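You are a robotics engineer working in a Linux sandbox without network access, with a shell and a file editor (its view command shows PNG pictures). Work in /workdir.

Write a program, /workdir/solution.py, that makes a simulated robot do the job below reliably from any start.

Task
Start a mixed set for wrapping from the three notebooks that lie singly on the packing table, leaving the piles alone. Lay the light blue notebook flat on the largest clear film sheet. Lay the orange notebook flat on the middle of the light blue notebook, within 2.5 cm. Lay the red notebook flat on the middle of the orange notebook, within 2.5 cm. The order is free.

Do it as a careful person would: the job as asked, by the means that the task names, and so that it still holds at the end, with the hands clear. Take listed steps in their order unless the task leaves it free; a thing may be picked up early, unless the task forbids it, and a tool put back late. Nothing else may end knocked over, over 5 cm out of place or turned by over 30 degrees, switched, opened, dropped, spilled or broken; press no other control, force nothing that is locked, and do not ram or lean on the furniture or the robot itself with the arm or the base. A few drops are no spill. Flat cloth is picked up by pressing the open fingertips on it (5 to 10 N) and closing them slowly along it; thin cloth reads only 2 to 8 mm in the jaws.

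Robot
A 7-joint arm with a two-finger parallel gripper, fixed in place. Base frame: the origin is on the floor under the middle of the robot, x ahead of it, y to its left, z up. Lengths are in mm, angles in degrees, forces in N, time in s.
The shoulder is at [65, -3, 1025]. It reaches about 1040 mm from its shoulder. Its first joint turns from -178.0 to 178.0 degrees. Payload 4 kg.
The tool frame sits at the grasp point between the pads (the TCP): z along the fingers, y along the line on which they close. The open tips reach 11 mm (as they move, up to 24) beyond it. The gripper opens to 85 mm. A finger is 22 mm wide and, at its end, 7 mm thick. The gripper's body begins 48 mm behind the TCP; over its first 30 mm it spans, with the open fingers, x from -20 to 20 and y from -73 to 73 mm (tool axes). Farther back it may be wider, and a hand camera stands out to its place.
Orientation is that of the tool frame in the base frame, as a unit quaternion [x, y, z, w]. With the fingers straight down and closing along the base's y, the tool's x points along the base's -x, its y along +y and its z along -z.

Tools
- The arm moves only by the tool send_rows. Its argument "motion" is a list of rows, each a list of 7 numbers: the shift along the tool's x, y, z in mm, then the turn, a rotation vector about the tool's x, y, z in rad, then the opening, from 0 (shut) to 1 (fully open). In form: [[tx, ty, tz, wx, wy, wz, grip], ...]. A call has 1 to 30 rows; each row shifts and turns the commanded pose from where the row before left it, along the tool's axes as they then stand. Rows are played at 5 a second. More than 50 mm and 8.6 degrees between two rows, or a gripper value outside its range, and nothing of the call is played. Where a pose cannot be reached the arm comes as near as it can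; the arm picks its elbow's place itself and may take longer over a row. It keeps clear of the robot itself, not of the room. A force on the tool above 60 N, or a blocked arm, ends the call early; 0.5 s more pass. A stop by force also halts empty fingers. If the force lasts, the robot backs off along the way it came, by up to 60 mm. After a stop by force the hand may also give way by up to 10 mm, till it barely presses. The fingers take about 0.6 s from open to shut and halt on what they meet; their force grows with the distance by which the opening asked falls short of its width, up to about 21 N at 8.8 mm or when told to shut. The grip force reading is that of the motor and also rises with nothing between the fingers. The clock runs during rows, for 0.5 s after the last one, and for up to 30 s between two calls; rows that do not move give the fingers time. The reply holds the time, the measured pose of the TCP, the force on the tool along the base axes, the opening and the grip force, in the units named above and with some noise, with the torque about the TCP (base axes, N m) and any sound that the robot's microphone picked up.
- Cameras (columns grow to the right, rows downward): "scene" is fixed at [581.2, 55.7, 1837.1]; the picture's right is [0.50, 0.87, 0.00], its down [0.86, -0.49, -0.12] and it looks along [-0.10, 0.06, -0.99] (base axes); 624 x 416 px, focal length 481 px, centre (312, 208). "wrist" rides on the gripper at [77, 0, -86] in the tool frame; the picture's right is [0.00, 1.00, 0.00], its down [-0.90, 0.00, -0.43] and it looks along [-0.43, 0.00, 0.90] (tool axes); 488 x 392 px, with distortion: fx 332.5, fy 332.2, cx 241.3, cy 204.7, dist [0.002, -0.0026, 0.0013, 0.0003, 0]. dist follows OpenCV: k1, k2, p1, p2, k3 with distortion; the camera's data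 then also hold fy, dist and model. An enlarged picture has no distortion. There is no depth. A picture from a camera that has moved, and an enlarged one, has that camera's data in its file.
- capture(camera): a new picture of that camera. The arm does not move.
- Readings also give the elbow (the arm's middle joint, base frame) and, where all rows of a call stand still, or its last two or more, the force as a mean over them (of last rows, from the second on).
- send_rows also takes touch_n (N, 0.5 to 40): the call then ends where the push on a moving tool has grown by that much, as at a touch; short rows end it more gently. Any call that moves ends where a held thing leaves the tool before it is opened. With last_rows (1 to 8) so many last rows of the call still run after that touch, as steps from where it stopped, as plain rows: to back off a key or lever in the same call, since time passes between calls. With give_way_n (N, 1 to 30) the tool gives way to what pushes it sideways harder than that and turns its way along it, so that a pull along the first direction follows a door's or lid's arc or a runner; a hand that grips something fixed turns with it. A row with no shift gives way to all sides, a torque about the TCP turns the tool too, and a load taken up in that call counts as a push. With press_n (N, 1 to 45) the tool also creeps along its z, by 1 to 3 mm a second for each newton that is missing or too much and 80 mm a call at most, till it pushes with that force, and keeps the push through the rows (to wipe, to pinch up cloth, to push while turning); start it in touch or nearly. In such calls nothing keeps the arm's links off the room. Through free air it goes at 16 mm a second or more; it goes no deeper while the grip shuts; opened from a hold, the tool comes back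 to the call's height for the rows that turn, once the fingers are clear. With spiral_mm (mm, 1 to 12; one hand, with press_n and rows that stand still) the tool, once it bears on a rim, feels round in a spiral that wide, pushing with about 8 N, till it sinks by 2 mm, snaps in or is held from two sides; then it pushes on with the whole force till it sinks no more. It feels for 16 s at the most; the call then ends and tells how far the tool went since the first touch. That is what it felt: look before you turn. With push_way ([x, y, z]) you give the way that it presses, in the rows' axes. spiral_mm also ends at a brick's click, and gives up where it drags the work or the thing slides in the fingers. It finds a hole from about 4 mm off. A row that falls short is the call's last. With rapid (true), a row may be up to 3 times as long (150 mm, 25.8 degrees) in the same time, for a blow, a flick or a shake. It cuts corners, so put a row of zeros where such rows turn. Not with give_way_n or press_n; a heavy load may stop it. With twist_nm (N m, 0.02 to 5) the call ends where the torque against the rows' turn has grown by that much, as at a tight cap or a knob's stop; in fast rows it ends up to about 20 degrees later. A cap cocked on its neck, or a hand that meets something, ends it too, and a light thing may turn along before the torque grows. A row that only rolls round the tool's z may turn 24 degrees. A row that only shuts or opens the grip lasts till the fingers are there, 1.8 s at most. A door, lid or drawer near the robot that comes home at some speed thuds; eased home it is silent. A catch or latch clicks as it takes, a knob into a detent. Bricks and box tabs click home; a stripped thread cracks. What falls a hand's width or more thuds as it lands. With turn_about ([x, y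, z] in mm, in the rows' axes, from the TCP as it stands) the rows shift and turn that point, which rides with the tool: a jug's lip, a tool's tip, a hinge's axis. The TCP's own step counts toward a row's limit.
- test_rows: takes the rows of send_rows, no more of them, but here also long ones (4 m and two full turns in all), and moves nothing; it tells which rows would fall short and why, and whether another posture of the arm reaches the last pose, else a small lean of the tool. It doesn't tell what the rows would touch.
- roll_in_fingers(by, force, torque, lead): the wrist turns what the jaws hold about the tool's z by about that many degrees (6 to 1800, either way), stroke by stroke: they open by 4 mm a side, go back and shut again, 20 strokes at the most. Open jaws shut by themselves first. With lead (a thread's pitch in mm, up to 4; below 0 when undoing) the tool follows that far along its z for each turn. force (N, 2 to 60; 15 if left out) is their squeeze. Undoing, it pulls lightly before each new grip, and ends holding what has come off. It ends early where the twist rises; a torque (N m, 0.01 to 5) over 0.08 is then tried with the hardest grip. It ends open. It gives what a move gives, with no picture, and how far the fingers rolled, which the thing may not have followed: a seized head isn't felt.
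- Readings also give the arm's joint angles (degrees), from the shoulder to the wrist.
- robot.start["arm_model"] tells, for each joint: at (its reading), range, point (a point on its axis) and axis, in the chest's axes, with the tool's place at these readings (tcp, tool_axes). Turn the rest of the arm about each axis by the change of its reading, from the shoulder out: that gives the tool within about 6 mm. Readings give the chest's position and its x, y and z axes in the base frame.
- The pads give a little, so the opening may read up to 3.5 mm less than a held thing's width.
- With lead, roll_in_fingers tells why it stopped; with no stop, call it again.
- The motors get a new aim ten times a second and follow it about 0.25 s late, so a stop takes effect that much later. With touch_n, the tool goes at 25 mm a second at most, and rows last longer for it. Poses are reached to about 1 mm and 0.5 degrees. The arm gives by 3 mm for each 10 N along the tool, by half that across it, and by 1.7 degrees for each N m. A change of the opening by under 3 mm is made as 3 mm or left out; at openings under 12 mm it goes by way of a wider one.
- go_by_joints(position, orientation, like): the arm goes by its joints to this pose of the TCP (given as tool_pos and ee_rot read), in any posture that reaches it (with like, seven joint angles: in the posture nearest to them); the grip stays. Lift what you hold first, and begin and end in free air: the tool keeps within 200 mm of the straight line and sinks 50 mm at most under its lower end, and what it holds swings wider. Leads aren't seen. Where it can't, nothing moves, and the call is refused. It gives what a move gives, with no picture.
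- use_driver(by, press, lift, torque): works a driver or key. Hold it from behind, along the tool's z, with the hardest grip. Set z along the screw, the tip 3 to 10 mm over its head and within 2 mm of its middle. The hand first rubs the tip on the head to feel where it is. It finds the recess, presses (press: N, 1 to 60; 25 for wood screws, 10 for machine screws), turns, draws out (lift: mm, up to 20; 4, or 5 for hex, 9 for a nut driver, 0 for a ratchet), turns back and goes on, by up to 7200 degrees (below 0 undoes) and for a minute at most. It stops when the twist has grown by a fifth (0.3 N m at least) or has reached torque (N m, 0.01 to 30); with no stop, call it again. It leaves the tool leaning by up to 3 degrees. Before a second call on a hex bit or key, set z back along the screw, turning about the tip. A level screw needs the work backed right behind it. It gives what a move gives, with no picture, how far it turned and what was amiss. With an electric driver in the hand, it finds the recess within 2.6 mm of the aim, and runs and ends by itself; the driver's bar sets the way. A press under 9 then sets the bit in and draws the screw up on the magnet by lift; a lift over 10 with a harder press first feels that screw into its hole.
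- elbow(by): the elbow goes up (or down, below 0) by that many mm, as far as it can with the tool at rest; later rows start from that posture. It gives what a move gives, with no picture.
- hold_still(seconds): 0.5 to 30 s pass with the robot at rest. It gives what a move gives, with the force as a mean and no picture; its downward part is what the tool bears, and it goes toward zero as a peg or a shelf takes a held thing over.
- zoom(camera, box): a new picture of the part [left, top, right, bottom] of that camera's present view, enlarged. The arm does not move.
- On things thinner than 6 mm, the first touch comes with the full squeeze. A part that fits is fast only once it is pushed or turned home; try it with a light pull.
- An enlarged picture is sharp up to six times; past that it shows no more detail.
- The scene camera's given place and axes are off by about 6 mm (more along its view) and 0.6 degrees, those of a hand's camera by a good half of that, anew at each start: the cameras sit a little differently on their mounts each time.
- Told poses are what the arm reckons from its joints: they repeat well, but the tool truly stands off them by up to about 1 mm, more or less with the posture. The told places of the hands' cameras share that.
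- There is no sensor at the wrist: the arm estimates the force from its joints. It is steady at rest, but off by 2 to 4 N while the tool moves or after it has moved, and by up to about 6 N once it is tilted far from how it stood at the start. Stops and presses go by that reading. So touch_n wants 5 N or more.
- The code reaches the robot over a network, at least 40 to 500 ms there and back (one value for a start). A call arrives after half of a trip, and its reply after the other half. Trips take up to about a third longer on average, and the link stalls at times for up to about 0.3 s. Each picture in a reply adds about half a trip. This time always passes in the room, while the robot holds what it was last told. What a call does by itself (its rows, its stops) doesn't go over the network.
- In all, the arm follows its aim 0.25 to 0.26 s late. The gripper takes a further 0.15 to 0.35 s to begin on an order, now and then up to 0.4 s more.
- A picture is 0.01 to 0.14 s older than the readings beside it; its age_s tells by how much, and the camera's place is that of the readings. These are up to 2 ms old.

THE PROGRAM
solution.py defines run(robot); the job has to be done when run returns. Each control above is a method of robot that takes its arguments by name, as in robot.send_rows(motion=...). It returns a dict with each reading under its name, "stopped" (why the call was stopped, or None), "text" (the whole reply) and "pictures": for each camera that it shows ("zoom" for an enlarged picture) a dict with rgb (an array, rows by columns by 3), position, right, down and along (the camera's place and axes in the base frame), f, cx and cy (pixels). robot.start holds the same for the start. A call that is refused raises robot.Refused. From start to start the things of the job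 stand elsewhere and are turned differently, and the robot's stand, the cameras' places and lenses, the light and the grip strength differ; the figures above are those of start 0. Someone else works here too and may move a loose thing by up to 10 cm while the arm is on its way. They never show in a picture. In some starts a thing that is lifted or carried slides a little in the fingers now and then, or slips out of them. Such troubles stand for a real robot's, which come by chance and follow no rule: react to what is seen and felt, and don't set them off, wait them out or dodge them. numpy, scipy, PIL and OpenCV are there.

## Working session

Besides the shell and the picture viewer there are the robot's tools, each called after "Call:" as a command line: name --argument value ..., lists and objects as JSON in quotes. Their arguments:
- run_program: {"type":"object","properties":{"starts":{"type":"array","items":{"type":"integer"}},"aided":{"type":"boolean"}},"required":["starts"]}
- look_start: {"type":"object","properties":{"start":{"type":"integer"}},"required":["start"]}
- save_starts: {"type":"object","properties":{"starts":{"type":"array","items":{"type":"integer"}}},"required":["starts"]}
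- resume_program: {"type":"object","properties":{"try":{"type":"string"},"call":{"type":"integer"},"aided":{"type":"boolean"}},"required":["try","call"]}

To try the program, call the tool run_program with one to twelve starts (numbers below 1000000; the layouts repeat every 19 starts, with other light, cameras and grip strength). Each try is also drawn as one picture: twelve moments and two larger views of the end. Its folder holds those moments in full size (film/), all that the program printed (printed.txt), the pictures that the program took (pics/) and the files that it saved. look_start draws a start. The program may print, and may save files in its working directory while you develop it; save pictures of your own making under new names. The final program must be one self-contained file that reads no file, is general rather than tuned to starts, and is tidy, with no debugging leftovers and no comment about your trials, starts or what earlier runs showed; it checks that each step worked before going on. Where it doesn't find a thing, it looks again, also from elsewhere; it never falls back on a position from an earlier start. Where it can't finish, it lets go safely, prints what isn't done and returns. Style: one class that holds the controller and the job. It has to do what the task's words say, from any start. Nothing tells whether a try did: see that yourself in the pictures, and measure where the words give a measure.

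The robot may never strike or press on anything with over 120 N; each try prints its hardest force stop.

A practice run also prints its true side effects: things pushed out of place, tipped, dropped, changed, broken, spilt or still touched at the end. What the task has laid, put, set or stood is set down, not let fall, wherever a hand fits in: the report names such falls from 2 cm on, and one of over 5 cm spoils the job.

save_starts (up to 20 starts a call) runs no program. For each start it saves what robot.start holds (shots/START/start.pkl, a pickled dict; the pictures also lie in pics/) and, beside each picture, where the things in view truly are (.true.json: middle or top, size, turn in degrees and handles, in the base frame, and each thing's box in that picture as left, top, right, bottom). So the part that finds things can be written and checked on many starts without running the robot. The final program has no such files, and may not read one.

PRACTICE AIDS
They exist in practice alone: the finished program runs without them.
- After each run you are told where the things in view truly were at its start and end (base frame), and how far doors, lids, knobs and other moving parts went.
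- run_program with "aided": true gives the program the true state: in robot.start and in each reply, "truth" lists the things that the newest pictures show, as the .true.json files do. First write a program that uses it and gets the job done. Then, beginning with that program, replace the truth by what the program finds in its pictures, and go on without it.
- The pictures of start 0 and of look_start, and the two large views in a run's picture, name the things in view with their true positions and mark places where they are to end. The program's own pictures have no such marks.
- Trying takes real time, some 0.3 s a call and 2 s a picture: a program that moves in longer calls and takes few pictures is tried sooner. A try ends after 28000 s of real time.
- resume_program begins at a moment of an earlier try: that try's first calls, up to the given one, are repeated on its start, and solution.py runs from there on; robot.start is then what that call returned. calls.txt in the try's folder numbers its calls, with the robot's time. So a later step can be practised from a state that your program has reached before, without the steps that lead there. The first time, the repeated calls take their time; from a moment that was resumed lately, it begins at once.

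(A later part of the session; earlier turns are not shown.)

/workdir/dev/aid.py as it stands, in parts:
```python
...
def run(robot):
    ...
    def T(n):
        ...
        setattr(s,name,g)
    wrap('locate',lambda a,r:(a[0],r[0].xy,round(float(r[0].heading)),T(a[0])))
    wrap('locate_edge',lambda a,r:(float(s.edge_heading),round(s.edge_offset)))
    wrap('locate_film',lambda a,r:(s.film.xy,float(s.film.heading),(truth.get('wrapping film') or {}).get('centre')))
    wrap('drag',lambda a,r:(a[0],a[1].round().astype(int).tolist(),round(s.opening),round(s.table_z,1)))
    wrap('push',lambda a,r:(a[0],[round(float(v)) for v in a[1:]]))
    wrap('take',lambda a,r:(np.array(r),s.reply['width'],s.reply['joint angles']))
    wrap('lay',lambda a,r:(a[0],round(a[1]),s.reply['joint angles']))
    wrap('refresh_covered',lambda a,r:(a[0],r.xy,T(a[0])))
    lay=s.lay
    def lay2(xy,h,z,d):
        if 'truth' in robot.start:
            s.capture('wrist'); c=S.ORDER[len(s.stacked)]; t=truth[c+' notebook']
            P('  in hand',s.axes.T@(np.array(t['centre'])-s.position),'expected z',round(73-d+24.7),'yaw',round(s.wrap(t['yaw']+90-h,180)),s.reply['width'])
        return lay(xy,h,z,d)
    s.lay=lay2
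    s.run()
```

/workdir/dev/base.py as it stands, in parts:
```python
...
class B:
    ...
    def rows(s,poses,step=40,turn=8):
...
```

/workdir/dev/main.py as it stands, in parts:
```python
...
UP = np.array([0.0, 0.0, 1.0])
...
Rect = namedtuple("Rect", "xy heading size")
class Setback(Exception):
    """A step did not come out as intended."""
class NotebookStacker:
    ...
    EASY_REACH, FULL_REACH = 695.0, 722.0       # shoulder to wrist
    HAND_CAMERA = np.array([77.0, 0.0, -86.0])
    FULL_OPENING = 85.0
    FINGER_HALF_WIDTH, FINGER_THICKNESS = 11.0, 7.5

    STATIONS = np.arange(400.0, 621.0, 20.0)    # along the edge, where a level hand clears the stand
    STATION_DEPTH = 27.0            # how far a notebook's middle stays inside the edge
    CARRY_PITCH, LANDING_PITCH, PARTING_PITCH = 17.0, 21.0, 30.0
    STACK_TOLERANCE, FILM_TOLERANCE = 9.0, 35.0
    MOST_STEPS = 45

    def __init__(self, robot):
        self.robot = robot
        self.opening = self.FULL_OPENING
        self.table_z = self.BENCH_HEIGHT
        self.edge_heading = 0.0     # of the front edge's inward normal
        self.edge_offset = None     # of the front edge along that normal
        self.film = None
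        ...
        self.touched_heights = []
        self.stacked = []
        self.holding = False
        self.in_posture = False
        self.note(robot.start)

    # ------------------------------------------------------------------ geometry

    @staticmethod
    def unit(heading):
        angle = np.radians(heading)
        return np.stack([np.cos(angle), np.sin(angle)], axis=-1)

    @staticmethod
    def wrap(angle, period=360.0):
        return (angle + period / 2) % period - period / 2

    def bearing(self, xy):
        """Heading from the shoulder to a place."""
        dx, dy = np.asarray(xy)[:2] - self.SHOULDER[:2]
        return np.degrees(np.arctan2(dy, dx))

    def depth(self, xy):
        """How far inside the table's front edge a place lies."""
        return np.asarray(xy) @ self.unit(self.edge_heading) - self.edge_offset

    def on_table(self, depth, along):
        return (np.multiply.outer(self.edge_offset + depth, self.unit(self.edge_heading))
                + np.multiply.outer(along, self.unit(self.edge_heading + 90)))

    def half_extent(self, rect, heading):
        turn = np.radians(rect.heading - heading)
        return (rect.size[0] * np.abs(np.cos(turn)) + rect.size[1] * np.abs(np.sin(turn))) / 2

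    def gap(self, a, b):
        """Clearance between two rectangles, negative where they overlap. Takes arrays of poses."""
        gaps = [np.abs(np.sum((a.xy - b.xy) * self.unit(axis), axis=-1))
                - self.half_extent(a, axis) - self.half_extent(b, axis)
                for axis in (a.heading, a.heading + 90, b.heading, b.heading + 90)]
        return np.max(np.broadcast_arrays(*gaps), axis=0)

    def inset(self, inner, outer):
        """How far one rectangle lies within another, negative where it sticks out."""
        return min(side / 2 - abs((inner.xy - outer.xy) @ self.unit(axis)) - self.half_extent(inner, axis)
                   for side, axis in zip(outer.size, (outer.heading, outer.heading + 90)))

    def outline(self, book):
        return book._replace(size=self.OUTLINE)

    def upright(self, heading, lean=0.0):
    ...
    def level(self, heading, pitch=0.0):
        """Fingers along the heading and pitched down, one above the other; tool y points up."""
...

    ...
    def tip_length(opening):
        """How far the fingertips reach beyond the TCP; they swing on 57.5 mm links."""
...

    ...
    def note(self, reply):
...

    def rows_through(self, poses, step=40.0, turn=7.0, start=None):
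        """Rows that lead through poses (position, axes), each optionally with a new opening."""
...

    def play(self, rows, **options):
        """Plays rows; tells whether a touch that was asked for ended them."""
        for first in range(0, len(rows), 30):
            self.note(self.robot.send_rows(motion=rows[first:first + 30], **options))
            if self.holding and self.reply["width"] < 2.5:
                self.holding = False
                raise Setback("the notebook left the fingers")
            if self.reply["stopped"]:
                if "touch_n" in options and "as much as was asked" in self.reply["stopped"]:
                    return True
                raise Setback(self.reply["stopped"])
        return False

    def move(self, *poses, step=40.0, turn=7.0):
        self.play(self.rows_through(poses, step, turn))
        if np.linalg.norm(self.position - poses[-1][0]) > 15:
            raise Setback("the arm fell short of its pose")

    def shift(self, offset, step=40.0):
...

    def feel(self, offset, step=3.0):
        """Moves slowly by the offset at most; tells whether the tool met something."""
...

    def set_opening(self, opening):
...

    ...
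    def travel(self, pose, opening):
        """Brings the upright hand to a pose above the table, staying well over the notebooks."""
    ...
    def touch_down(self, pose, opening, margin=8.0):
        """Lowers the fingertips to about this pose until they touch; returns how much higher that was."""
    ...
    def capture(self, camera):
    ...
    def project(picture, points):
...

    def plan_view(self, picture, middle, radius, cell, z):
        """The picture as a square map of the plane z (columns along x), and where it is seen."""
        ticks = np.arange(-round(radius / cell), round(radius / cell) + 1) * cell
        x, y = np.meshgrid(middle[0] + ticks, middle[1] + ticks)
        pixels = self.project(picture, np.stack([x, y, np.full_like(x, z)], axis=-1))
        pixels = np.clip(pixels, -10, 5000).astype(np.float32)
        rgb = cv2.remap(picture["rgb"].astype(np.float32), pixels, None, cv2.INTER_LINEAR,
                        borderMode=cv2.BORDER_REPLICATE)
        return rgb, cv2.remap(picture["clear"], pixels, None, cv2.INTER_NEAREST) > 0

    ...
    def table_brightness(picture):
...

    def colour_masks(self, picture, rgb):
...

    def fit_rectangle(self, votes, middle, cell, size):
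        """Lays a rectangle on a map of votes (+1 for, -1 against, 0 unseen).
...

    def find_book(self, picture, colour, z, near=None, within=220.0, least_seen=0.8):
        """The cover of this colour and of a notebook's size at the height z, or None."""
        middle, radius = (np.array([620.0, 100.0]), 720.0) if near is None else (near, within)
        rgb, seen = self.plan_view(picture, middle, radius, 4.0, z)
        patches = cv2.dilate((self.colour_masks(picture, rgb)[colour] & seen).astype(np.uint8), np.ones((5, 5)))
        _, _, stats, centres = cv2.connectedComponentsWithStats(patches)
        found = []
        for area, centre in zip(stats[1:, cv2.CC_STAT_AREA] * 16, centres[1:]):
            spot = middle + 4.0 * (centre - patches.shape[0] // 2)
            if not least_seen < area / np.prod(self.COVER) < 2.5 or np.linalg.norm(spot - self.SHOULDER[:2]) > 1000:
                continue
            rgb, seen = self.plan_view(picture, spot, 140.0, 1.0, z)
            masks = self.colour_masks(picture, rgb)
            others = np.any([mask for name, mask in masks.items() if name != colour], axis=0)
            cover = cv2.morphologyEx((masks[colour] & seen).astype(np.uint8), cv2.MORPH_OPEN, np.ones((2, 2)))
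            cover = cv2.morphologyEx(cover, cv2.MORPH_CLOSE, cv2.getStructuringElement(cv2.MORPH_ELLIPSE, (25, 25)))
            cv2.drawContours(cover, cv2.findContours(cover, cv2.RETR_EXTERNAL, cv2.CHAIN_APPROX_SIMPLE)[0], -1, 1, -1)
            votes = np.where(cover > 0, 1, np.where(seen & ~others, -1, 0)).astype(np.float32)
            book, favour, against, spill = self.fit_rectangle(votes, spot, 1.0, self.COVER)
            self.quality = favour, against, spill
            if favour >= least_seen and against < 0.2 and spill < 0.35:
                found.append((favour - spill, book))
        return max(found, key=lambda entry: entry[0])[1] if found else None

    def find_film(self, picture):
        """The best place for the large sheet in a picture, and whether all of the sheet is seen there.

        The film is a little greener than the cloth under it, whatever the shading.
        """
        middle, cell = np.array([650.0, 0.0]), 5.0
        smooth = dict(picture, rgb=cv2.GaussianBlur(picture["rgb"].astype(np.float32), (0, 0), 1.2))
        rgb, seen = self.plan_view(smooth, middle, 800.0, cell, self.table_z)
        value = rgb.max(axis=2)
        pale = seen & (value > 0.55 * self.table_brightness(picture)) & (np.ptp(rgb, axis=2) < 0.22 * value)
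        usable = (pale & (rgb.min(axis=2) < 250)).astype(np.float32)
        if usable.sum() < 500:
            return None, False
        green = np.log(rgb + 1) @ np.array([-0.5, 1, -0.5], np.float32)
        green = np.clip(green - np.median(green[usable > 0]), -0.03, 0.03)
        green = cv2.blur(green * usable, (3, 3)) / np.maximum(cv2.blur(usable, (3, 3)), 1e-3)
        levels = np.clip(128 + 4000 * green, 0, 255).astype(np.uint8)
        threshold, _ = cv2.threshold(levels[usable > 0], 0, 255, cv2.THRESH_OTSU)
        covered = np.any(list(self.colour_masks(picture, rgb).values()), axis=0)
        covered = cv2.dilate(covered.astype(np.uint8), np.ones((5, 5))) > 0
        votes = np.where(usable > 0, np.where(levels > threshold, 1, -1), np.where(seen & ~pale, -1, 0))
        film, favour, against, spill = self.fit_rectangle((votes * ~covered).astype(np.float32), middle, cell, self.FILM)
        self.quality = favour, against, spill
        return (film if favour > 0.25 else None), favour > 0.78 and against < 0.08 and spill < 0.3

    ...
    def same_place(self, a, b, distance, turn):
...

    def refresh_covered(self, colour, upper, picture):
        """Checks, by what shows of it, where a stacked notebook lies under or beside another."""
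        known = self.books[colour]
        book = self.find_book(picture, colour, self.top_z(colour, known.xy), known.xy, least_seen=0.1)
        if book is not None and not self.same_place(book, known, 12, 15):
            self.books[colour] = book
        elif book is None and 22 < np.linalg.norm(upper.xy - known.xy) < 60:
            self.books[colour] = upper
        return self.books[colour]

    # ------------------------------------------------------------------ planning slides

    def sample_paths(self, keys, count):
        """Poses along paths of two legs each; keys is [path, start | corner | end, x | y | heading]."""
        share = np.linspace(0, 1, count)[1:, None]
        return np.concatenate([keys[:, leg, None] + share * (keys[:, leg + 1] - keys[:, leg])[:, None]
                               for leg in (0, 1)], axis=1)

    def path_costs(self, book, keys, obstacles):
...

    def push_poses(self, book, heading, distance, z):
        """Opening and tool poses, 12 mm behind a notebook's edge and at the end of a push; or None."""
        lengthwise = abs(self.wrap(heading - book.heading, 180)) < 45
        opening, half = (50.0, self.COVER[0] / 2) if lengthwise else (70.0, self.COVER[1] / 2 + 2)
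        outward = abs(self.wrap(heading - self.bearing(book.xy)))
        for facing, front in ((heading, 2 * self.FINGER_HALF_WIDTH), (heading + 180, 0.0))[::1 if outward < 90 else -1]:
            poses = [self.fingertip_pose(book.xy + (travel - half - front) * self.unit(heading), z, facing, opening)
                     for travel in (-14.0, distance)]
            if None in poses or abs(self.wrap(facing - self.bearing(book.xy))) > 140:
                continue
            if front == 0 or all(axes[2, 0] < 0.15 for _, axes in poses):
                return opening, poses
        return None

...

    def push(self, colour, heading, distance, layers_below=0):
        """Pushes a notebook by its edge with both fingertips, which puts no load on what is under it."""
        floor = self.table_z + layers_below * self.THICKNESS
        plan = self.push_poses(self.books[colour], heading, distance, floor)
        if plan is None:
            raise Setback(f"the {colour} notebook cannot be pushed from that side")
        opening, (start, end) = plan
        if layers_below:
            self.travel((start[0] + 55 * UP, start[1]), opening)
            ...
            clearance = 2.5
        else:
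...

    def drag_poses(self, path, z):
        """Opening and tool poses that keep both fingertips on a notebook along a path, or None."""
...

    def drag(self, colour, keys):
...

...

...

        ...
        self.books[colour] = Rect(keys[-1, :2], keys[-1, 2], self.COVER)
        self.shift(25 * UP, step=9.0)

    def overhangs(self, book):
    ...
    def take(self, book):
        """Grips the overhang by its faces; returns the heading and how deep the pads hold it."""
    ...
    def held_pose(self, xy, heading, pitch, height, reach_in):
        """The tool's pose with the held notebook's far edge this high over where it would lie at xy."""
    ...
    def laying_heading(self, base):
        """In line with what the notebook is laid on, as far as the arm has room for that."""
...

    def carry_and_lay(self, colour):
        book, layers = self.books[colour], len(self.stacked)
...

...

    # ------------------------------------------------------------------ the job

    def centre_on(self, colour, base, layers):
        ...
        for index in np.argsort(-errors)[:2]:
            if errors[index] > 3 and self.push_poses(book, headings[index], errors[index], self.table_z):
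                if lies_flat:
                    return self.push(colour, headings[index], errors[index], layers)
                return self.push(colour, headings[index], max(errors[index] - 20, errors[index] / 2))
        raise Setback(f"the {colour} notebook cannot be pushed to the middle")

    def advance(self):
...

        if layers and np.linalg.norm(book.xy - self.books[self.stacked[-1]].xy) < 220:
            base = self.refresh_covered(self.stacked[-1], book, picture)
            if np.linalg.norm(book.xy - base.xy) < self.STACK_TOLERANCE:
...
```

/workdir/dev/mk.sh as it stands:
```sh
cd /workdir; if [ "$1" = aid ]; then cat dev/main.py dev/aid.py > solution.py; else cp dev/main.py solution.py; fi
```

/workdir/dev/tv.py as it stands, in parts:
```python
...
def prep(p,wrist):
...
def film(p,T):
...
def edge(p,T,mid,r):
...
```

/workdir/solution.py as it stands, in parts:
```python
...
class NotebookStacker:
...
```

```bash
cd /workdir && cp dev/main.py dev/main_v1.py && python - <<'EOF'
s=open('dev/main.py').read()
def rep(a,b,n=1):
    global s
    assert s.count(a)==n,(a,s.count(a))
    s=s.replace(a,b)
def between(a,b,new):
    global s
    i=s.index(a); j=s.index(b,i)
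    s=s[:i]+new+s[j:]

between('    def plan_view(','    @staticmethod\n    def table_brightness','''    def plan_view(self, picture, middle, radius, cell, z, slope=(0.0, 0.0)):
        """The picture as a square map (columns along x) of a plane through middle and z, and where it is seen."""
        ticks = np.arange(-round(radius / cell), round(radius / cell) + 1) * cell
        x, y = np.meshgrid(ticks, ticks)
        points = np.stack([middle[0] + x, middle[1] + y, z + slope[0] * x + slope[1] * y], axis=-1)
        pixels = np.clip(self.project(picture, points), -10, 5000).astype(np.float32)
        rgb = cv2.remap(picture["rgb"].astype(np.float32), pixels, None, cv2.INTER_LINEAR,
                        borderMode=cv2.BORDER_REPLICATE)
        return rgb, cv2.remap(picture["clear"], pixels, None, cv2.INTER_NEAREST) > 0

''')
between('    def find_book(','    def find_film(','''    @staticmethod
    def solid(mask):
        """A cover's colour mask without specks, and with its print and glare filled in."""
        mask = cv2.morphologyEx(mask.astype(np.uint8), cv2.MORPH_OPEN, np.ones((2, 2)), anchor=(0, 0))
        mask = cv2.morphologyEx(mask, cv2.MORPH_CLOSE, cv2.getStructuringElement(cv2.MORPH_ELLIPSE, (25, 25)))
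        cv2.drawContours(mask, cv2.findContours(mask, cv2.RETR_EXTERNAL, cv2.CHAIN_APPROX_SIMPLE)[0], -1, 1, -1)
        return mask > 0

    def fit_cover(self, picture, colour, spot, z, radius=140.0, slope=(0.0, 0.0)):
        """Lays a cover on its colour near a spot; it may be hidden by other covers or the dark hand."""
        rgb, seen = self.plan_view(picture, spot, radius, 1.0, z, slope)
        masks = {name: mask & seen for name, mask in self.colour_masks(picture, rgb).items()}
        cover = self.solid(masks.pop(colour))
        others = self.solid(np.any(list(masks.values()), axis=0))
        bare = seen & (rgb.max(axis=2) > 0.35 * self.table_brightness(picture))
        votes = np.select([cover, others, bare], [1.0, 0.05, -1.0]).astype(np.float32)
        return self.fit_rectangle(votes, spot, 1.0, (self.COVER[0] / np.hypot(1, np.hypot(*slope)), self.COVER[1]))

    def find_book(self, picture, colour, z, near=None, within=220.0, least_seen=0.8):
        """The cover of this colour and of a notebook's size at the height z, or None."""
        middle, radius = (np.array([620.0, 100.0]), 720.0) if near is None else (near, within)
        rgb, seen = self.plan_view(picture, middle, radius, 4.0, z)
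        patches = cv2.dilate((self.colour_masks(picture, rgb)[colour] & seen).astype(np.uint8), np.ones((5, 5)))
        _, _, stats, centres = cv2.connectedComponentsWithStats(patches)
        found = []
        for area, centre in zip(stats[1:, cv2.CC_STAT_AREA] * 16, centres[1:]):
            spot = middle + 4.0 * (centre - patches.shape[0] // 2)
            if least_seen < area / np.prod(self.COVER) < 2.5 and np.linalg.norm(spot - self.SHOULDER[:2]) < 1000:
                book, favour, against, spill = self.fit_cover(picture, colour, spot, z)
                if favour >= least_seen and against < 0.2 and spill < 0.35:
                    found.append((favour - spill, book))
        return max(found, key=lambda entry: entry[0])[1] if found else None

''')
rep("        mask = cv2.morphologyEx(mask.astype(np.uint8), cv2.MORPH_OPEN, np.ones((2, 2)), anchor=(0, 0))\n","        mask = cv2.morphologyEx(mask.astype(np.uint8), cv2.MORPH_OPEN, np.ones((3, 3)))\n")
rep("        self.quality = favour, against, spill\n","")
between('    def refresh_covered(','    # ------------------------------------------------------------------ planning','''    def locate_covered(self, colour, upper, picture):
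        """Measures a stacked notebook by what shows of it under or beside an upper one."""
        z = self.table_z + (self.ORDER.index(colour) + 1) * self.THICKNESS
        book, _, against, _ = self.fit_cover(picture, colour, upper.xy, z, radius=230.0)
        if against < 0.15:
            self.books[colour] = book
        return self.books[colour]

''')
rep("base = self.refresh_covered(","base = self.locate_covered(")
# push
between('    def push(self','    def drag_poses','''    def push(self, colour, heading, distance, layers_below=0, brisk=False):
        """Pushes a notebook by its edge with both fingertips, which puts no load on what is under it.

        A brisk push leaves a notebook underneath behind, where a slow one would take it along.
        """
        floor = self.table_z + layers_below * self.THICKNESS
        plan = self.push_poses(self.books[colour], heading, distance, floor, 30.0 if brisk else 14.0)
        if plan is None:
            raise Setback(f"the {colour} notebook cannot be pushed from that side")
        opening, (start, end) = plan
        if layers_below:
            self.travel((start[0] + 55 * UP, start[1]), opening)
            self.move((start[0] + 14 * UP, start[1]), step=16.0)
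            clearance = 3.0
            if self.feel((start[0][2] + clearance - self.position[2]) * UP):
                raise Setback("something is in the way of the fingers")
        else:
            clearance = self.touch_down(start, opening, margin=16.0) + 2.5
            self.shift(7 * UP)
            self.move((start[0] + clearance * UP, start[1]), step=8.0)
        self.move((end[0] + clearance * UP, end[1]), step=45.0 if brisk else 12.0)
        self.books[colour] = self.books[colour]._replace(xy=self.books[colour].xy + distance * self.unit(heading))
        self.shift(np.append(-6 * self.unit(heading), 0))

''')
rep('''    def push_poses(self, book, heading, distance, z):
        """Opening and tool poses, 12 mm behind a notebook's edge and at the end of a push; or None."""''','''    def push_poses(self, book, heading, distance, z, run_up=14.0):
        """Opening and tool poses, behind a notebook's edge and at the end of a push; or None."""''')
rep("for travel in (-14.0, distance)]","for travel in (-run_up, distance)]")
rep("        self.shift(25 * UP, step=9.0)\n","        self.play(self.rows_through([(self.position + 25 * UP, self.axes)], 9.0), parting=True)\n")
between('    def play(','    def move(','''    def play(self, rows, parting=False, **options):
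        """Plays rows; tells whether a touch that was asked for ended them.

        Fingertips that part from a pressed cover are reported like a lost thing, which is then no fault.
        """
        for first in range(0, len(rows), 30):
            self.note(self.robot.send_rows(motion=rows[first:first + 30], **options))
            stop = self.reply["stopped"] or ""
            if self.holding and (self.reply["width"] < 2.5 or "left the tool" in stop):
                self.holding = False
                raise Setback("the notebook left the fingers")
            if "as much as was asked" in stop or (parting and "left the tool" in stop):
                return True
            if stop:
                raise Setback(stop)
        return False

''')
between('    def carry_and_lay(','    # ------------------------------------------------------------------ the job','''    def held_middle(self, reach_in):
        """Where the middle of the held notebook's cover is, if it has not slid in the fingers."""
        ahead = self.COVER[0] / 2 - reach_in + self.tip_length(self.THICKNESS)
        return self.position + ahead * self.axes[:, 2] + self.THICKNESS / 2 * self.axes[:, 1]

    def sight_landing(self, colour, base, reach_in):
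        """Where to aim the held notebook, from an overhead picture that shows both it and the stack.

        The camera's own error is the same for the two, so it drops out of the way from one to the other.
        """
        picture, middle, normal = self.capture("scene"), self.held_middle(reach_in), self.axes[:, 1]
        held, favour, against, _ = self.fit_cover(picture, colour, middle[:2], middle[2], slope=-normal[:2] / normal[2])
        top = self.table_z + len(self.stacked) * self.THICKNESS
        seen = self.find_book(picture, self.stacked[-1], top, base.xy, least_seen=0.7)
        if seen is None:
            return base
        if not self.same_place(seen, base, 30, 15):
            base = self.books[self.stacked[-1]] = seen
        if favour > 0.55 and against < 0.12:
            return base._replace(xy=middle[:2] + seen.xy - held.xy)
        return base

    def carry_and_lay(self, colour):
        book, layers = self.books[colour], len(self.stacked)
        base = self.books[self.stacked[-1]] if layers else self.film
        heading, reach_in = self.take(book)
        height = 16 + max(layers, 1) * self.THICKNESS
        inward = book.xy + 120 * self.unit(self.edge_heading - 25)
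        laying = self.laying_heading(base)
        try:
            self.move((self.position + 8 * UP, self.axes),
                      self.held_pose(book.xy + 15 * self.unit(heading), heading, self.CARRY_PITCH, height, reach_in),
                      step=20.0, turn=5.0)
            self.move(self.held_pose(inward, heading - 20, self.CARRY_PITCH, height, reach_in),
                      self.held_pose(base.xy - 175 * self.unit(laying), laying, self.LANDING_PITCH, height, reach_in))
            if layers:
                base = self.sight_landing(colour, base, reach_in)
                laying = self.laying_heading(base)
            self.move(self.held_pose(base.xy, laying, self.LANDING_PITCH, height, reach_in), step=30.0)
            self.lay(base.xy, laying, layers * self.THICKNESS + 0.3, reach_in)
        except Setback:
            self.books[colour] = book._replace(xy=self.held_middle(reach_in)[:2])
            raise
        self.books[colour] = Rect(base.xy, laying, self.COVER)

    def lay(self, xy, heading, height, reach_in):
        """Sets the far edge down, lowers the near edge on the lower finger, and draws that out."""
        length, along = self.COVER[0], np.append(self.unit(heading), 0)
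        xy = xy + self.LAYING_CREEP * along[:2]
        far_edge = np.append(xy, self.table_z + height) + length / 2 * along

        def bearing_it(pitch, opening, lift):
            axes = self.level(heading, pitch)
            near_edge = far_edge - np.sqrt(length ** 2 - lift ** 2) * along + lift * UP
            position = near_edge - (self.tip_length(opening) - reach_in) * axes[:, 2] + opening / 2 * axes[:, 1]
            return position, axes, opening

        cosine, sine = self.unit(self.PARTING_PITCH)
        first = (self.LANDING_PITCH, 15.0, length * np.sin(np.radians(self.LANDING_PITCH)))
        last = (self.PARTING_PITCH, 36.0, 2.5 + self.FINGER_THICKNESS * cosine + reach_in * sine)
        self.move(self.held_pose(xy, heading, self.LANDING_PITCH, height, reach_in), step=7.0)
        self.holding = False
        self.set_opening(first[1])
        self.move(*[bearing_it(*key) for key in np.linspace(first, last, 7)[1:]])
        self.play(self.rows_through([(self.position - (reach_in + 24) * along, self.axes)], 5.0), parting=True)

''')
rep("    STACK_TOLERANCE, FILM_TOLERANCE = 9.0, 35.0\n","    LAYING_CREEP = 5.0              # how far a notebook follows the finger that is drawn from under it\n    STACK_TOLERANCE, FILM_TOLERANCE = 12.0, 35.0\n")
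rep("errors[index], self.table_z):","errors[index], self.table_z, 30.0):")
rep("errors[index], layers)\n","errors[index], layers, brisk=True)\n")
rep("max(errors[index] - 20, errors[index] / 2))","max(errors[index] - 20, errors[index] / 2), brisk=True)")
open('dev/main.py','w').write(s)

a=open('dev/aid.py').read()
a=a.replace("wrap('refresh_covered',lambda a,r:(a[0],r.xy,T(a[0])))","wrap('locate_covered',lambda a,r:(a[0],r.xy,round(float(r.heading)),T(a[0])))\n    wrap('sight_landing',lambda a,r:(a[1].xy,'->',r.xy,T(a[0]),T(s.stacked[-1])))")
open('dev/aid.py','w').write(a)
EOF
cat dev/tv.py
```

```text
import pickle,glob,json,time,sys,numpy as np,cv2
sys.path.insert(0,'dev'); from main import *
np.set_printoptions(precision=2,suppress=True,linewidth=200)
class R: start={'tool_pos':[0,0,0],'ee_rot':[0,1,0,0]}
s=NotebookStacker(R)
def prep(p,wrist):
    p=dict(p); p['clear']=np.ones(p['rgb'].shape[:2],np.uint8)
    if wrist: p['clear'][255:,:138]=0; p['clear'][255:,350:]=0
    return p
def book(p,c,T,**k):
    s.quality=None; b=s.find_book(p,c,767,**k); t=T[c+' notebook']
    if b is None: return f'{c[0]}:None {None if s.quality is None else np.array(s.quality)}'
    cen=np.array(t['centre'][:2])-4*s.unit(t['yaw']+180)
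    return f"{c[0]}:{(b.xy-cen).round().astype(int)} {s.wrap(b.heading-t['yaw']-90,180):.0f} {np.array(s.quality)}"
def film(p,T):
    f,ok=s.find_film(p)
    return f"F:{None if f is None else ((f.xy-T['wrapping film']['centre'][:2]).round().astype(int),round(float(f.heading)-99))} {ok} {np.array(s.quality)}"
def edge(p,T,mid,r):
    e=s.find_edge(p,np.array(mid,float),r); E=T['wrapping film']['centre'][0]-240.7
    return 'E:None' if e is None else f"E:{e[0]} {(e[1]-480*s.unit(e[0])[1])/s.unit(e[0])[0]-E:.1f}"
if __name__=='__main__':
  t0=time.time()
  for i in range(19):
    p=prep(pickle.load(open(f'shots/{i}/start.pkl','rb'))['pictures']['scene'],0)
    T={t['name']:t for t in json.load(open(f'shots/{i}/pics/000_scene.true.json'))['things']}
    print(i,*[book(p,c,T) for c in s.ORDER],film(p,T),edge(p,T,[450,400],400))
  for f in sorted(glob.glob('runs/009_*/survey.pkl')):
    d=pickle.load(open(f,'rb')); T=d['T']
    print(f[14:16],*[book(prep(d[c],1),c,T) for c in s.ORDER],film(prep(d['film'],1),T),edge(prep(d['edge'],1),T,[T['wrapping film']['centre'][0]-230,480],220))
  print(time.time()-t0)
```

```bash
cd /workdir && python - <<'EOF'
s=open('dev/tv.py').read()
s=s.replace("s=NotebookStacker(R)\n","s=NotebookStacker(R)\n_f=s.fit_rectangle\ndef fr(*a):\n    r=_f(*a); s.quality=r[1:]; return r\ns.fit_rectangle=fr\n")
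s=s.replace(",film(p,T),edge(p,T,[450,400],400))",")").replace(",film(prep(d['film'],1),T),edge(prep(d['edge'],1),T,[T['wrapping film']['centre'][0]-230,480],220))",")")
open('dev/tv2.py','w').write(s)
EOF
python dev/tv2.py; sh dev/mk.sh aid; python -c "import ast;ast.parse(open('solution.py').read())"
```

```text
0 l:[-4  1] -0 [0.98 0.01 0.02] o:[-7  1] 0 [1.   0.   0.02] r:[-8 -2] 0 [1.   0.   0.02]
1 l:None [0.65 0.25 0.  ] o:[ -3 -17] -0 [0.99 0.   0.06] r:[ -6 -19] -0 [0.99 0.   0.02]
2 l:[ 0 -1] 0 [0.92 0.06 0.  ] o:[ 2 -4] -0 [0.99 0.   0.03] r:[ 5 -7] -0 [0.99 0.   0.02]
3 l:[10 -8] 0 [0.86 0.13 0.01] o:[ 4 -9] -0 [1.  0.  0.1] r:[  6 -10] -0 [1.   0.   0.08]
4 l:[-3 -4] 0 [0.97 0.02 0.04] o:[-3 -3] -0 [1.   0.   0.08] r:[-3 -3] -0 [1.   0.   0.08]
5 l:[-1 -2] -0 [0.92 0.06 0.  ] o:[-1 -3] -0 [1.   0.   0.13] r:[ 0 -3] -0 [1.   0.   0.11]
6 l:[  2 -13] 0 [0.98 0.01 0.03] o:[ 3 -8] 1 [0.98 0.01 0.02] r:[ -1 -10] 1 [1.   0.   0.05]
7 l:[7 3] 0 [0.98 0.01 0.1 ] o:[4 6] -0 [1.   0.   0.17] r:[6 7] 0 [1.   0.   0.17]
8 l:[ 2 13] -0 [0.97 0.01 0.  ] o:[ 1 12] -0 [1.   0.   0.09] r:[ 1 13] -0 [1.   0.   0.09]
9 l:[-18   5] 0 [0.92 0.06 0.  ] o:[-19   6] -0 [1.   0.   0.12] r:[-19   5] -0 [1.   0.   0.14]
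10 l:[ 7 10] 0 [0.98 0.01 0.04] o:[ 6 13] -0 [1.   0.   0.13] r:[ 6 15] -0 [1.   0.   0.15]
11 l:[-23   4] 2 [0.81 0.17 0.  ] o:[-19   2] -0 [1.   0.   0.14] r:[-19   3] -0 [1.   0.   0.15]
12 l:[-5 -6] 1 [0.97 0.02 0.03] o:[-8 -5] 0 [1.   0.   0.11] r:[-10  -5] 0 [1.   0.   0.12]
13 l:[-16  12] 0 [0.96 0.02 0.  ] o:[-13  13] -0 [1.  0.  0.1] r:[-14  11] -0 [1.   0.   0.07]
14 l:[  4 -13] 0 [0.96 0.02 0.  ] o:[  4 -14] -0 [0.99 0.   0.08] r:[  6 -21] -0 [0.99 0.   0.02]
15 l:[4 1] 0 [0.99 0.   0.06] o:[2 0] 0 [0.97 0.02 0.03] r:[2 4] 0 [1.   0.   0.12]
16 l:[-3 -5] 0 [0.98 0.01 0.02] o:[-3 -8] 0 [0.98 0.02 0.  ] r:[-2 -9] -0 [0.97 0.01 0.  ]
17 l:[13  5] 0 [0.84 0.14 0.03] o:[12  4] 0 [1.   0.   0.11] r:[11  6] 0 [1.  0.  0.1]
18 l:[ 4 -6] 0 [0.97 0.02 0.04] o:[ 4 -5] -0 [1.   0.   0.11] r:[ 4 -5] 0 [1.  0.  0.1]
10 l:[5 3] -0 [0.99 0.   0.06] o:[2 5] -0 [1.   0.   0.13] r:[1 5] -0 [1.   0.   0.15]
15 l:[ 0 -5] 0 [1.   0.   0.08] o:[-1 -4] 0 [1.  0.  0.1] r:[ 1 -4] 0 [1.   0.   0.12]
19 l:[3 0] 0 [0.96 0.01 0.  ] o:[2 2] -0 [0.99 0.   0.02] r:[1 2] 0 [0.99 0.   0.03]
20 l:[ 3 -1] 0 [0.98 0.01 0.01] o:[1 1] -0 [0.99 0.   0.07] r:[2 1] -0 [1.   0.   0.06]
22 l:[1 4] 0 [0.89 0.09 0.03] o:[1 5] 0 [1.   0.   0.13] r:[-1  5] 0 [1.   0.   0.15]
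23 l:[-1  4] 0 [0.99 0.   0.05] o:[0 4] 0 [0.99 0.   0.06] r:[-1  4] -0 [0.99 0.   0.06]
28 l:[3 8] 0 [0.96 0.02 0.  ] o:[0 8] 0 [0.99 0.   0.03] r:[2 7] 0 [0.99 0.   0.06]
35 l:[-3 -1] 0 [0.89 0.09 0.  ] o:[-3  3] 0 [0.98 0.01 0.  ] r:[-2  2] 0 [0.97 0.01 0.  ]
12.0485200881958
```

Call:
run_program --starts '[1,2,4,9,15,16]' --aided true

```text
start 1: the program ran to its end; ended at 786 s after 460 calls; force stops 0; side effects: none; picture: runs/016_start1/film.png
truly, at the start (base frame, mm): light blue notebook middle [478.0, 137.0, 763.0], turned 69.0 degrees; wrapping film middle [575.0, -208.0, 760.0], its own corners [[372.0, -28.0, 760.0], [437.0, -442.0, 760.0], [778.0, -389.0, 760.0], [713.0, 26.0, 760.0]], 100% lying open; orange notebook middle [399.0, 315.0, 764.0], turned -90.0 degrees; red notebook middle [686.0, 404.0, 764.0], turned -90.0 degrees; cover of the light blue notebook middle [479.0, 141.0, 767.0], turned to -0.0 degrees (shut 0.0, open 170.0)
truly, at the end (base frame, mm): light blue notebook middle [576.0, -228.0, 764.0], turned 10.0 degrees; wrapping film middle [575.0, -209.0, 760.0], its own corners [[372.0, -28.0, 760.0], [437.0, -443.0, 760.0], [778.0, -389.0, 760.0], [713.0, 26.0, 760.0]], 100% lying open; orange notebook middle [583.0, -233.0, 771.0], turned -171.0 degrees; red notebook middle [583.0, -245.0, 778.0], turned -170.0 degrees; cover of the light blue notebook middle [580.0, -227.0, 767.0], turned to -0.0 degrees (shut 0.0, open 170.0); strip of tape middle [587.0, -533.0, 854.0], turned -82.0 degrees; tape dispenser middle [674.0, -521.0, 828.0], turned -82.0 degrees
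truly, parts that move: cover of the light blue notebook turns from 0 (shut) to 170 (open) degrees: -0 at the start, -0 to -0 on the way, -0 at the end; tape roll turns from 0 (shut) to 360 (open) degrees: -0 at the start, -0 to -0 on the way, -0 at the end
setback: the orange notebook is no longer under the fingers
setback: stopped in row 7: the held thing left the tool; the commanded pose is now the measured one
setback: stopped in row 2: the held thing left the tool; the commanded pose is now the measured one
setback: stopped in row 2: the held thing left the tool; the commanded pose is now the measured one
setback: the notebook left the fingers
setback: the notebook left the fingers
setback: the notebook left the fingers
setback: stopped in row 5: the held thing left the tool; the commanded pose is now the measured one
setback: the notebook left the fingers
setback: stopped in row 2: the held thing left the tool; the commanded pose is now the measured one
setback: stopped in row 3: the held thing left the tool; the commanded pose is now the measured one
setback: stopped in row 3: the held thing left the tool; the commanded pose is now the measured one
setback: stopped in row 9: the held thing left the tool; the commanded pose is now the measured one
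setback: stopped in row 3: the held thing left the tool; the commanded pose is now the measured one
setback: the notebook left the fingers
setback: stopped in row 2: the held thing left the tool; the commanded pose is now the measured one
The three notebooks are stacked on the film.

start 2: the program ran to its end; ended at 307 s after 184 calls; force stops 0; side effects: none; picture: runs/016_start2/film.png
truly, at the start (base frame, mm): light blue notebook middle [677.0, 90.0, 763.0], turned -142.0 degrees; wrapping film middle [675.0, -158.0, 760.0], its own corners [[472.0, 22.0, 760.0], [537.0, -392.0, 760.0], [878.0, -338.0, 760.0], [813.0, 76.0, 760.0]], 100% lying open; orange notebook middle [625.0, 308.0, 764.0], turned -90.0 degrees; red notebook middle [522.0, 559.0, 764.0], turned -90.0 degrees
truly, at the end (base frame, mm): light blue notebook middle [683.0, -190.0, 764.0], turned -170.0 degrees; wrapping film middle [677.0, -162.0, 760.0], its own corners [[475.0, 19.0, 760.0], [538.0, -396.0, 760.0], [879.0, -344.0, 760.0], [816.0, 71.0, 760.0]], 100% lying open; orange notebook middle [682.0, -195.0, 771.0], turned -170.0 degrees; red notebook middle [682.0, -198.0, 778.0], turned -169.0 degrees; cover of the light blue notebook middle [679.0, -191.0, 767.0], turned to -0.0 degrees (shut 0.0, open 170.0)
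truly, parts that move: cover of the light blue notebook turns from 0 (shut) to 170 (open) degrees: -0 at the start, -0 to -0 on the way, -0 at the end; tape roll turns from 0 (shut) to 360 (open) degrees: -0 at the start, -0 to -0 on the way, -0 at the end
setback: the notebook left the fingers
The three notebooks are stacked on the film.

start 4: the program ran to its end; ended at 272 s after 158 calls; force stops 0; side effects: none; picture: runs/016_start4/film.png
truly, at the start (base frame, mm): light blue notebook middle [731.0, 275.0, 763.0], turned -80.0 degrees; wrapping film middle [675.0, -208.0, 760.0], its own corners [[472.0, -28.0, 760.0], [537.0, -443.0, 760.0], [878.0, -389.0, 760.0], [813.0, 26.0, 760.0]], 100% lying open; orange notebook middle [595.0, 125.0, 764.0], turned -90.0 degrees; red notebook middle [516.0, 392.0, 764.0], turned -90.0 degrees
truly, at the end (base frame, mm): light blue notebook middle [680.0, -220.0, 764.0], turned -171.0 degrees; wrapping film middle [675.0, -208.0, 760.0], its own corners [[472.0, -27.0, 760.0], [537.0, -442.0, 760.0], [878.0, -389.0, 760.0], [813.0, 26.0, 760.0]], 100% lying open; orange notebook middle [680.0, -222.0, 771.0], turned -171.0 degrees; red notebook middle [681.0, -222.0, 778.0], turned -172.0 degrees
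truly, parts that move: cover of the light blue notebook turns from 0 (shut) to 170 (open) degrees: -0 at the start, -0 to -0 on the way, -0 at the end; tape roll turns from 0 (shut) to 360 (open) degrees: -0 at the start, -0 to -0 on the way, -0 at the end
setback: stopped in row 8: the held thing left the tool; the commanded pose is now the measured one
setback: stopped in row 3: the held thing left the tool; the commanded pose is now the measured one
The three notebooks are stacked on the film.

start 9: the program ran to its end; ended at 289 s after 187 calls; force stops 0; side effects: none; picture: runs/016_start9/film.png
truly, at the start (base frame, mm): light blue notebook middle [665.0, 62.0, 763.0], turned -113.0 degrees; wrapping film middle [725.0, -258.0, 760.0], its own corners [[522.0, -78.0, 760.0], [587.0, -493.0, 760.0], [928.0, -439.0, 760.0], [863.0, -24.0, 760.0]], 100% lying open; orange notebook middle [726.0, 214.0, 764.0], turned -90.0 degrees; red notebook middle [842.0, 328.0, 764.0], turned -90.0 degrees; cover of the light blue notebook middle [664.0, 59.0, 767.0], turned to -0.0 degrees (shut 0.0, open 170.0)
truly, at the end (base frame, mm): light blue notebook middle [724.0, -256.0, 764.0], turned -171.0 degrees; wrapping film middle [725.0, -259.0, 760.0], its own corners [[520.0, -79.0, 760.0], [588.0, -494.0, 760.0], [929.0, -438.0, 760.0], [861.0, -23.0, 760.0]], 100% lying open; orange notebook middle [719.0, -253.0, 771.0], turned -172.0 degrees; red notebook middle [719.0, -259.0, 778.0], turned -172.0 degrees; cover of the light blue notebook middle [720.0, -257.0, 767.0], turned to -0.0 degrees (shut 0.0, open 170.0); strip of tape middle [737.0, -583.0, 854.0], turned -82.0 degrees; tape roll middle [873.0, -565.0, 846.0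], turned to -0.0 degrees (shut 0.0, open 360.0); tape dispenser middle [824.0, -571.0, 828.0], turned -82.0 degrees; wrapped pack of notebooks middle [1056.0, -463.0, 941.0], turned -84.0 degrees; wrapped pack of notebooks middle [1061.0, -463.0, 869.0], turned -82.0 degrees
truly, parts that move: cover of the light blue notebook turns from 0 (shut) to 170 (open) degrees: -0 at the start, -0 to -0 on the way, -0 at the end; tape roll turns from 0 (shut) to 360 (open) degrees: -0 at the start, -0 to -0 on the way, -0 at the end
setback: stopped in row 3: the held thing left the tool; the commanded pose is now the measured one
The three notebooks are stacked on the film.

start 15: the program ran to its end; ended at 297 s after 172 calls; force stops 0; side effects: none; picture: runs/016_start15/film.png
truly, at the start (base frame, mm): light blue notebook middle [730.0, 275.0, 763.0], turned -151.0 degrees; wrapping film middle [625.0, -158.0, 760.0], its own corners [[422.0, 22.0, 760.0], [487.0, -392.0, 760.0], [828.0, -338.0, 760.0], [763.0, 76.0, 760.0]], 100% lying open; orange notebook middle [497.0, 100.0, 764.0], turned -90.0 degrees; red notebook middle [545.0, 666.0, 764.0], turned -90.0 degrees
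truly, at the end (base frame, mm): light blue notebook middle [630.0, -175.0, 764.0], turned -171.0 degrees; wrapping film middle [625.0, -158.0, 760.0], its own corners [[422.0, 22.0, 760.0], [488.0, -393.0, 760.0], [828.0, -339.0, 760.0], [763.0, 76.0, 760.0]], 100% lying open; orange notebook middle [632.0, -176.0, 771.0], turned -171.0 degrees; red notebook middle [632.0, -177.0, 778.0], turned -171.0 degrees; cover of the light blue notebook middle [626.0, -175.0, 767.0], turned to -0.0 degrees (shut 0.0, open 170.0)
truly, parts that move: cover of the light blue notebook turns from 0 (shut) to 170 (open) degrees: -0 at the start, -0 to -0 on the way, -0 at the end; tape roll turns from 0 (shut) to 360 (open) degrees: -0 at the start, -0 to -0 on the way, -0 at the end
setback: the light blue notebook is no longer under the fingers
setback: stopped in row 8: the held thing left the tool; the commanded pose is now the measured one
setback: stopped in row 3: the held thing left the tool; the commanded pose is now the measured one
setback: stopped in row 5: the held thing left the tool; the commanded pose is now the measured one
The three notebooks are stacked on the film.

start 16: the program ran to its end; ended at 271 s after 171 calls; force stops 0; side effects: none; picture: runs/016_start16/film.png
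truly, at the start (base frame, mm): light blue notebook middle [723.0, 37.0, 763.0], turned 41.0 degrees; wrapping film middle [725.0, -208.0, 760.0], its own corners [[522.0, -28.0, 760.0], [587.0, -443.0, 760.0], [928.0, -389.0, 760.0], [863.0, 26.0, 760.0]], 100% lying open; orange notebook middle [802.0, 329.0, 764.0], turned -90.0 degrees; red notebook middle [769.0, 497.0, 764.0], turned -90.0 degrees
truly, at the end (base frame, mm): light blue notebook middle [721.0, -212.0, 764.0], turned 9.0 degrees; wrapping film middle [726.0, -208.0, 760.0], its own corners [[522.0, -29.0, 760.0], [590.0, -443.0, 760.0], [930.0, -388.0, 760.0], [863.0, 27.0, 760.0]], 100% lying open; orange notebook middle [726.0, -215.0, 771.0], turned -171.0 degrees; red notebook middle [723.0, -211.0, 778.0], turned -171.0 degrees; cover of the light blue notebook middle [725.0, -212.0, 767.0], turned to -0.0 degrees (shut 0.0, open 170.0); tape dispenser middle [824.0, -521.0, 828.0], turned -82.0 degrees; wrapped pack of notebooks middle [1061.0, -413.0, 869.0], turned -82.0 degrees
truly, parts that move: cover of the light blue notebook turns from 0 (shut) to 170 (open) degrees: -0 at the start, -0 to -0 on the way, -0 at the end; tape roll turns from 0 (shut) to 360 (open) degrees: -0 at the start, -0 to -0 on the way, -0 at the end
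setback: stopped in row 2: the held thing left the tool; the commanded pose is now the measured one
setback: stopped in row 3: the held thing left the tool; the commanded pose is now the measured one
The three notebooks are stacked on the film.
```

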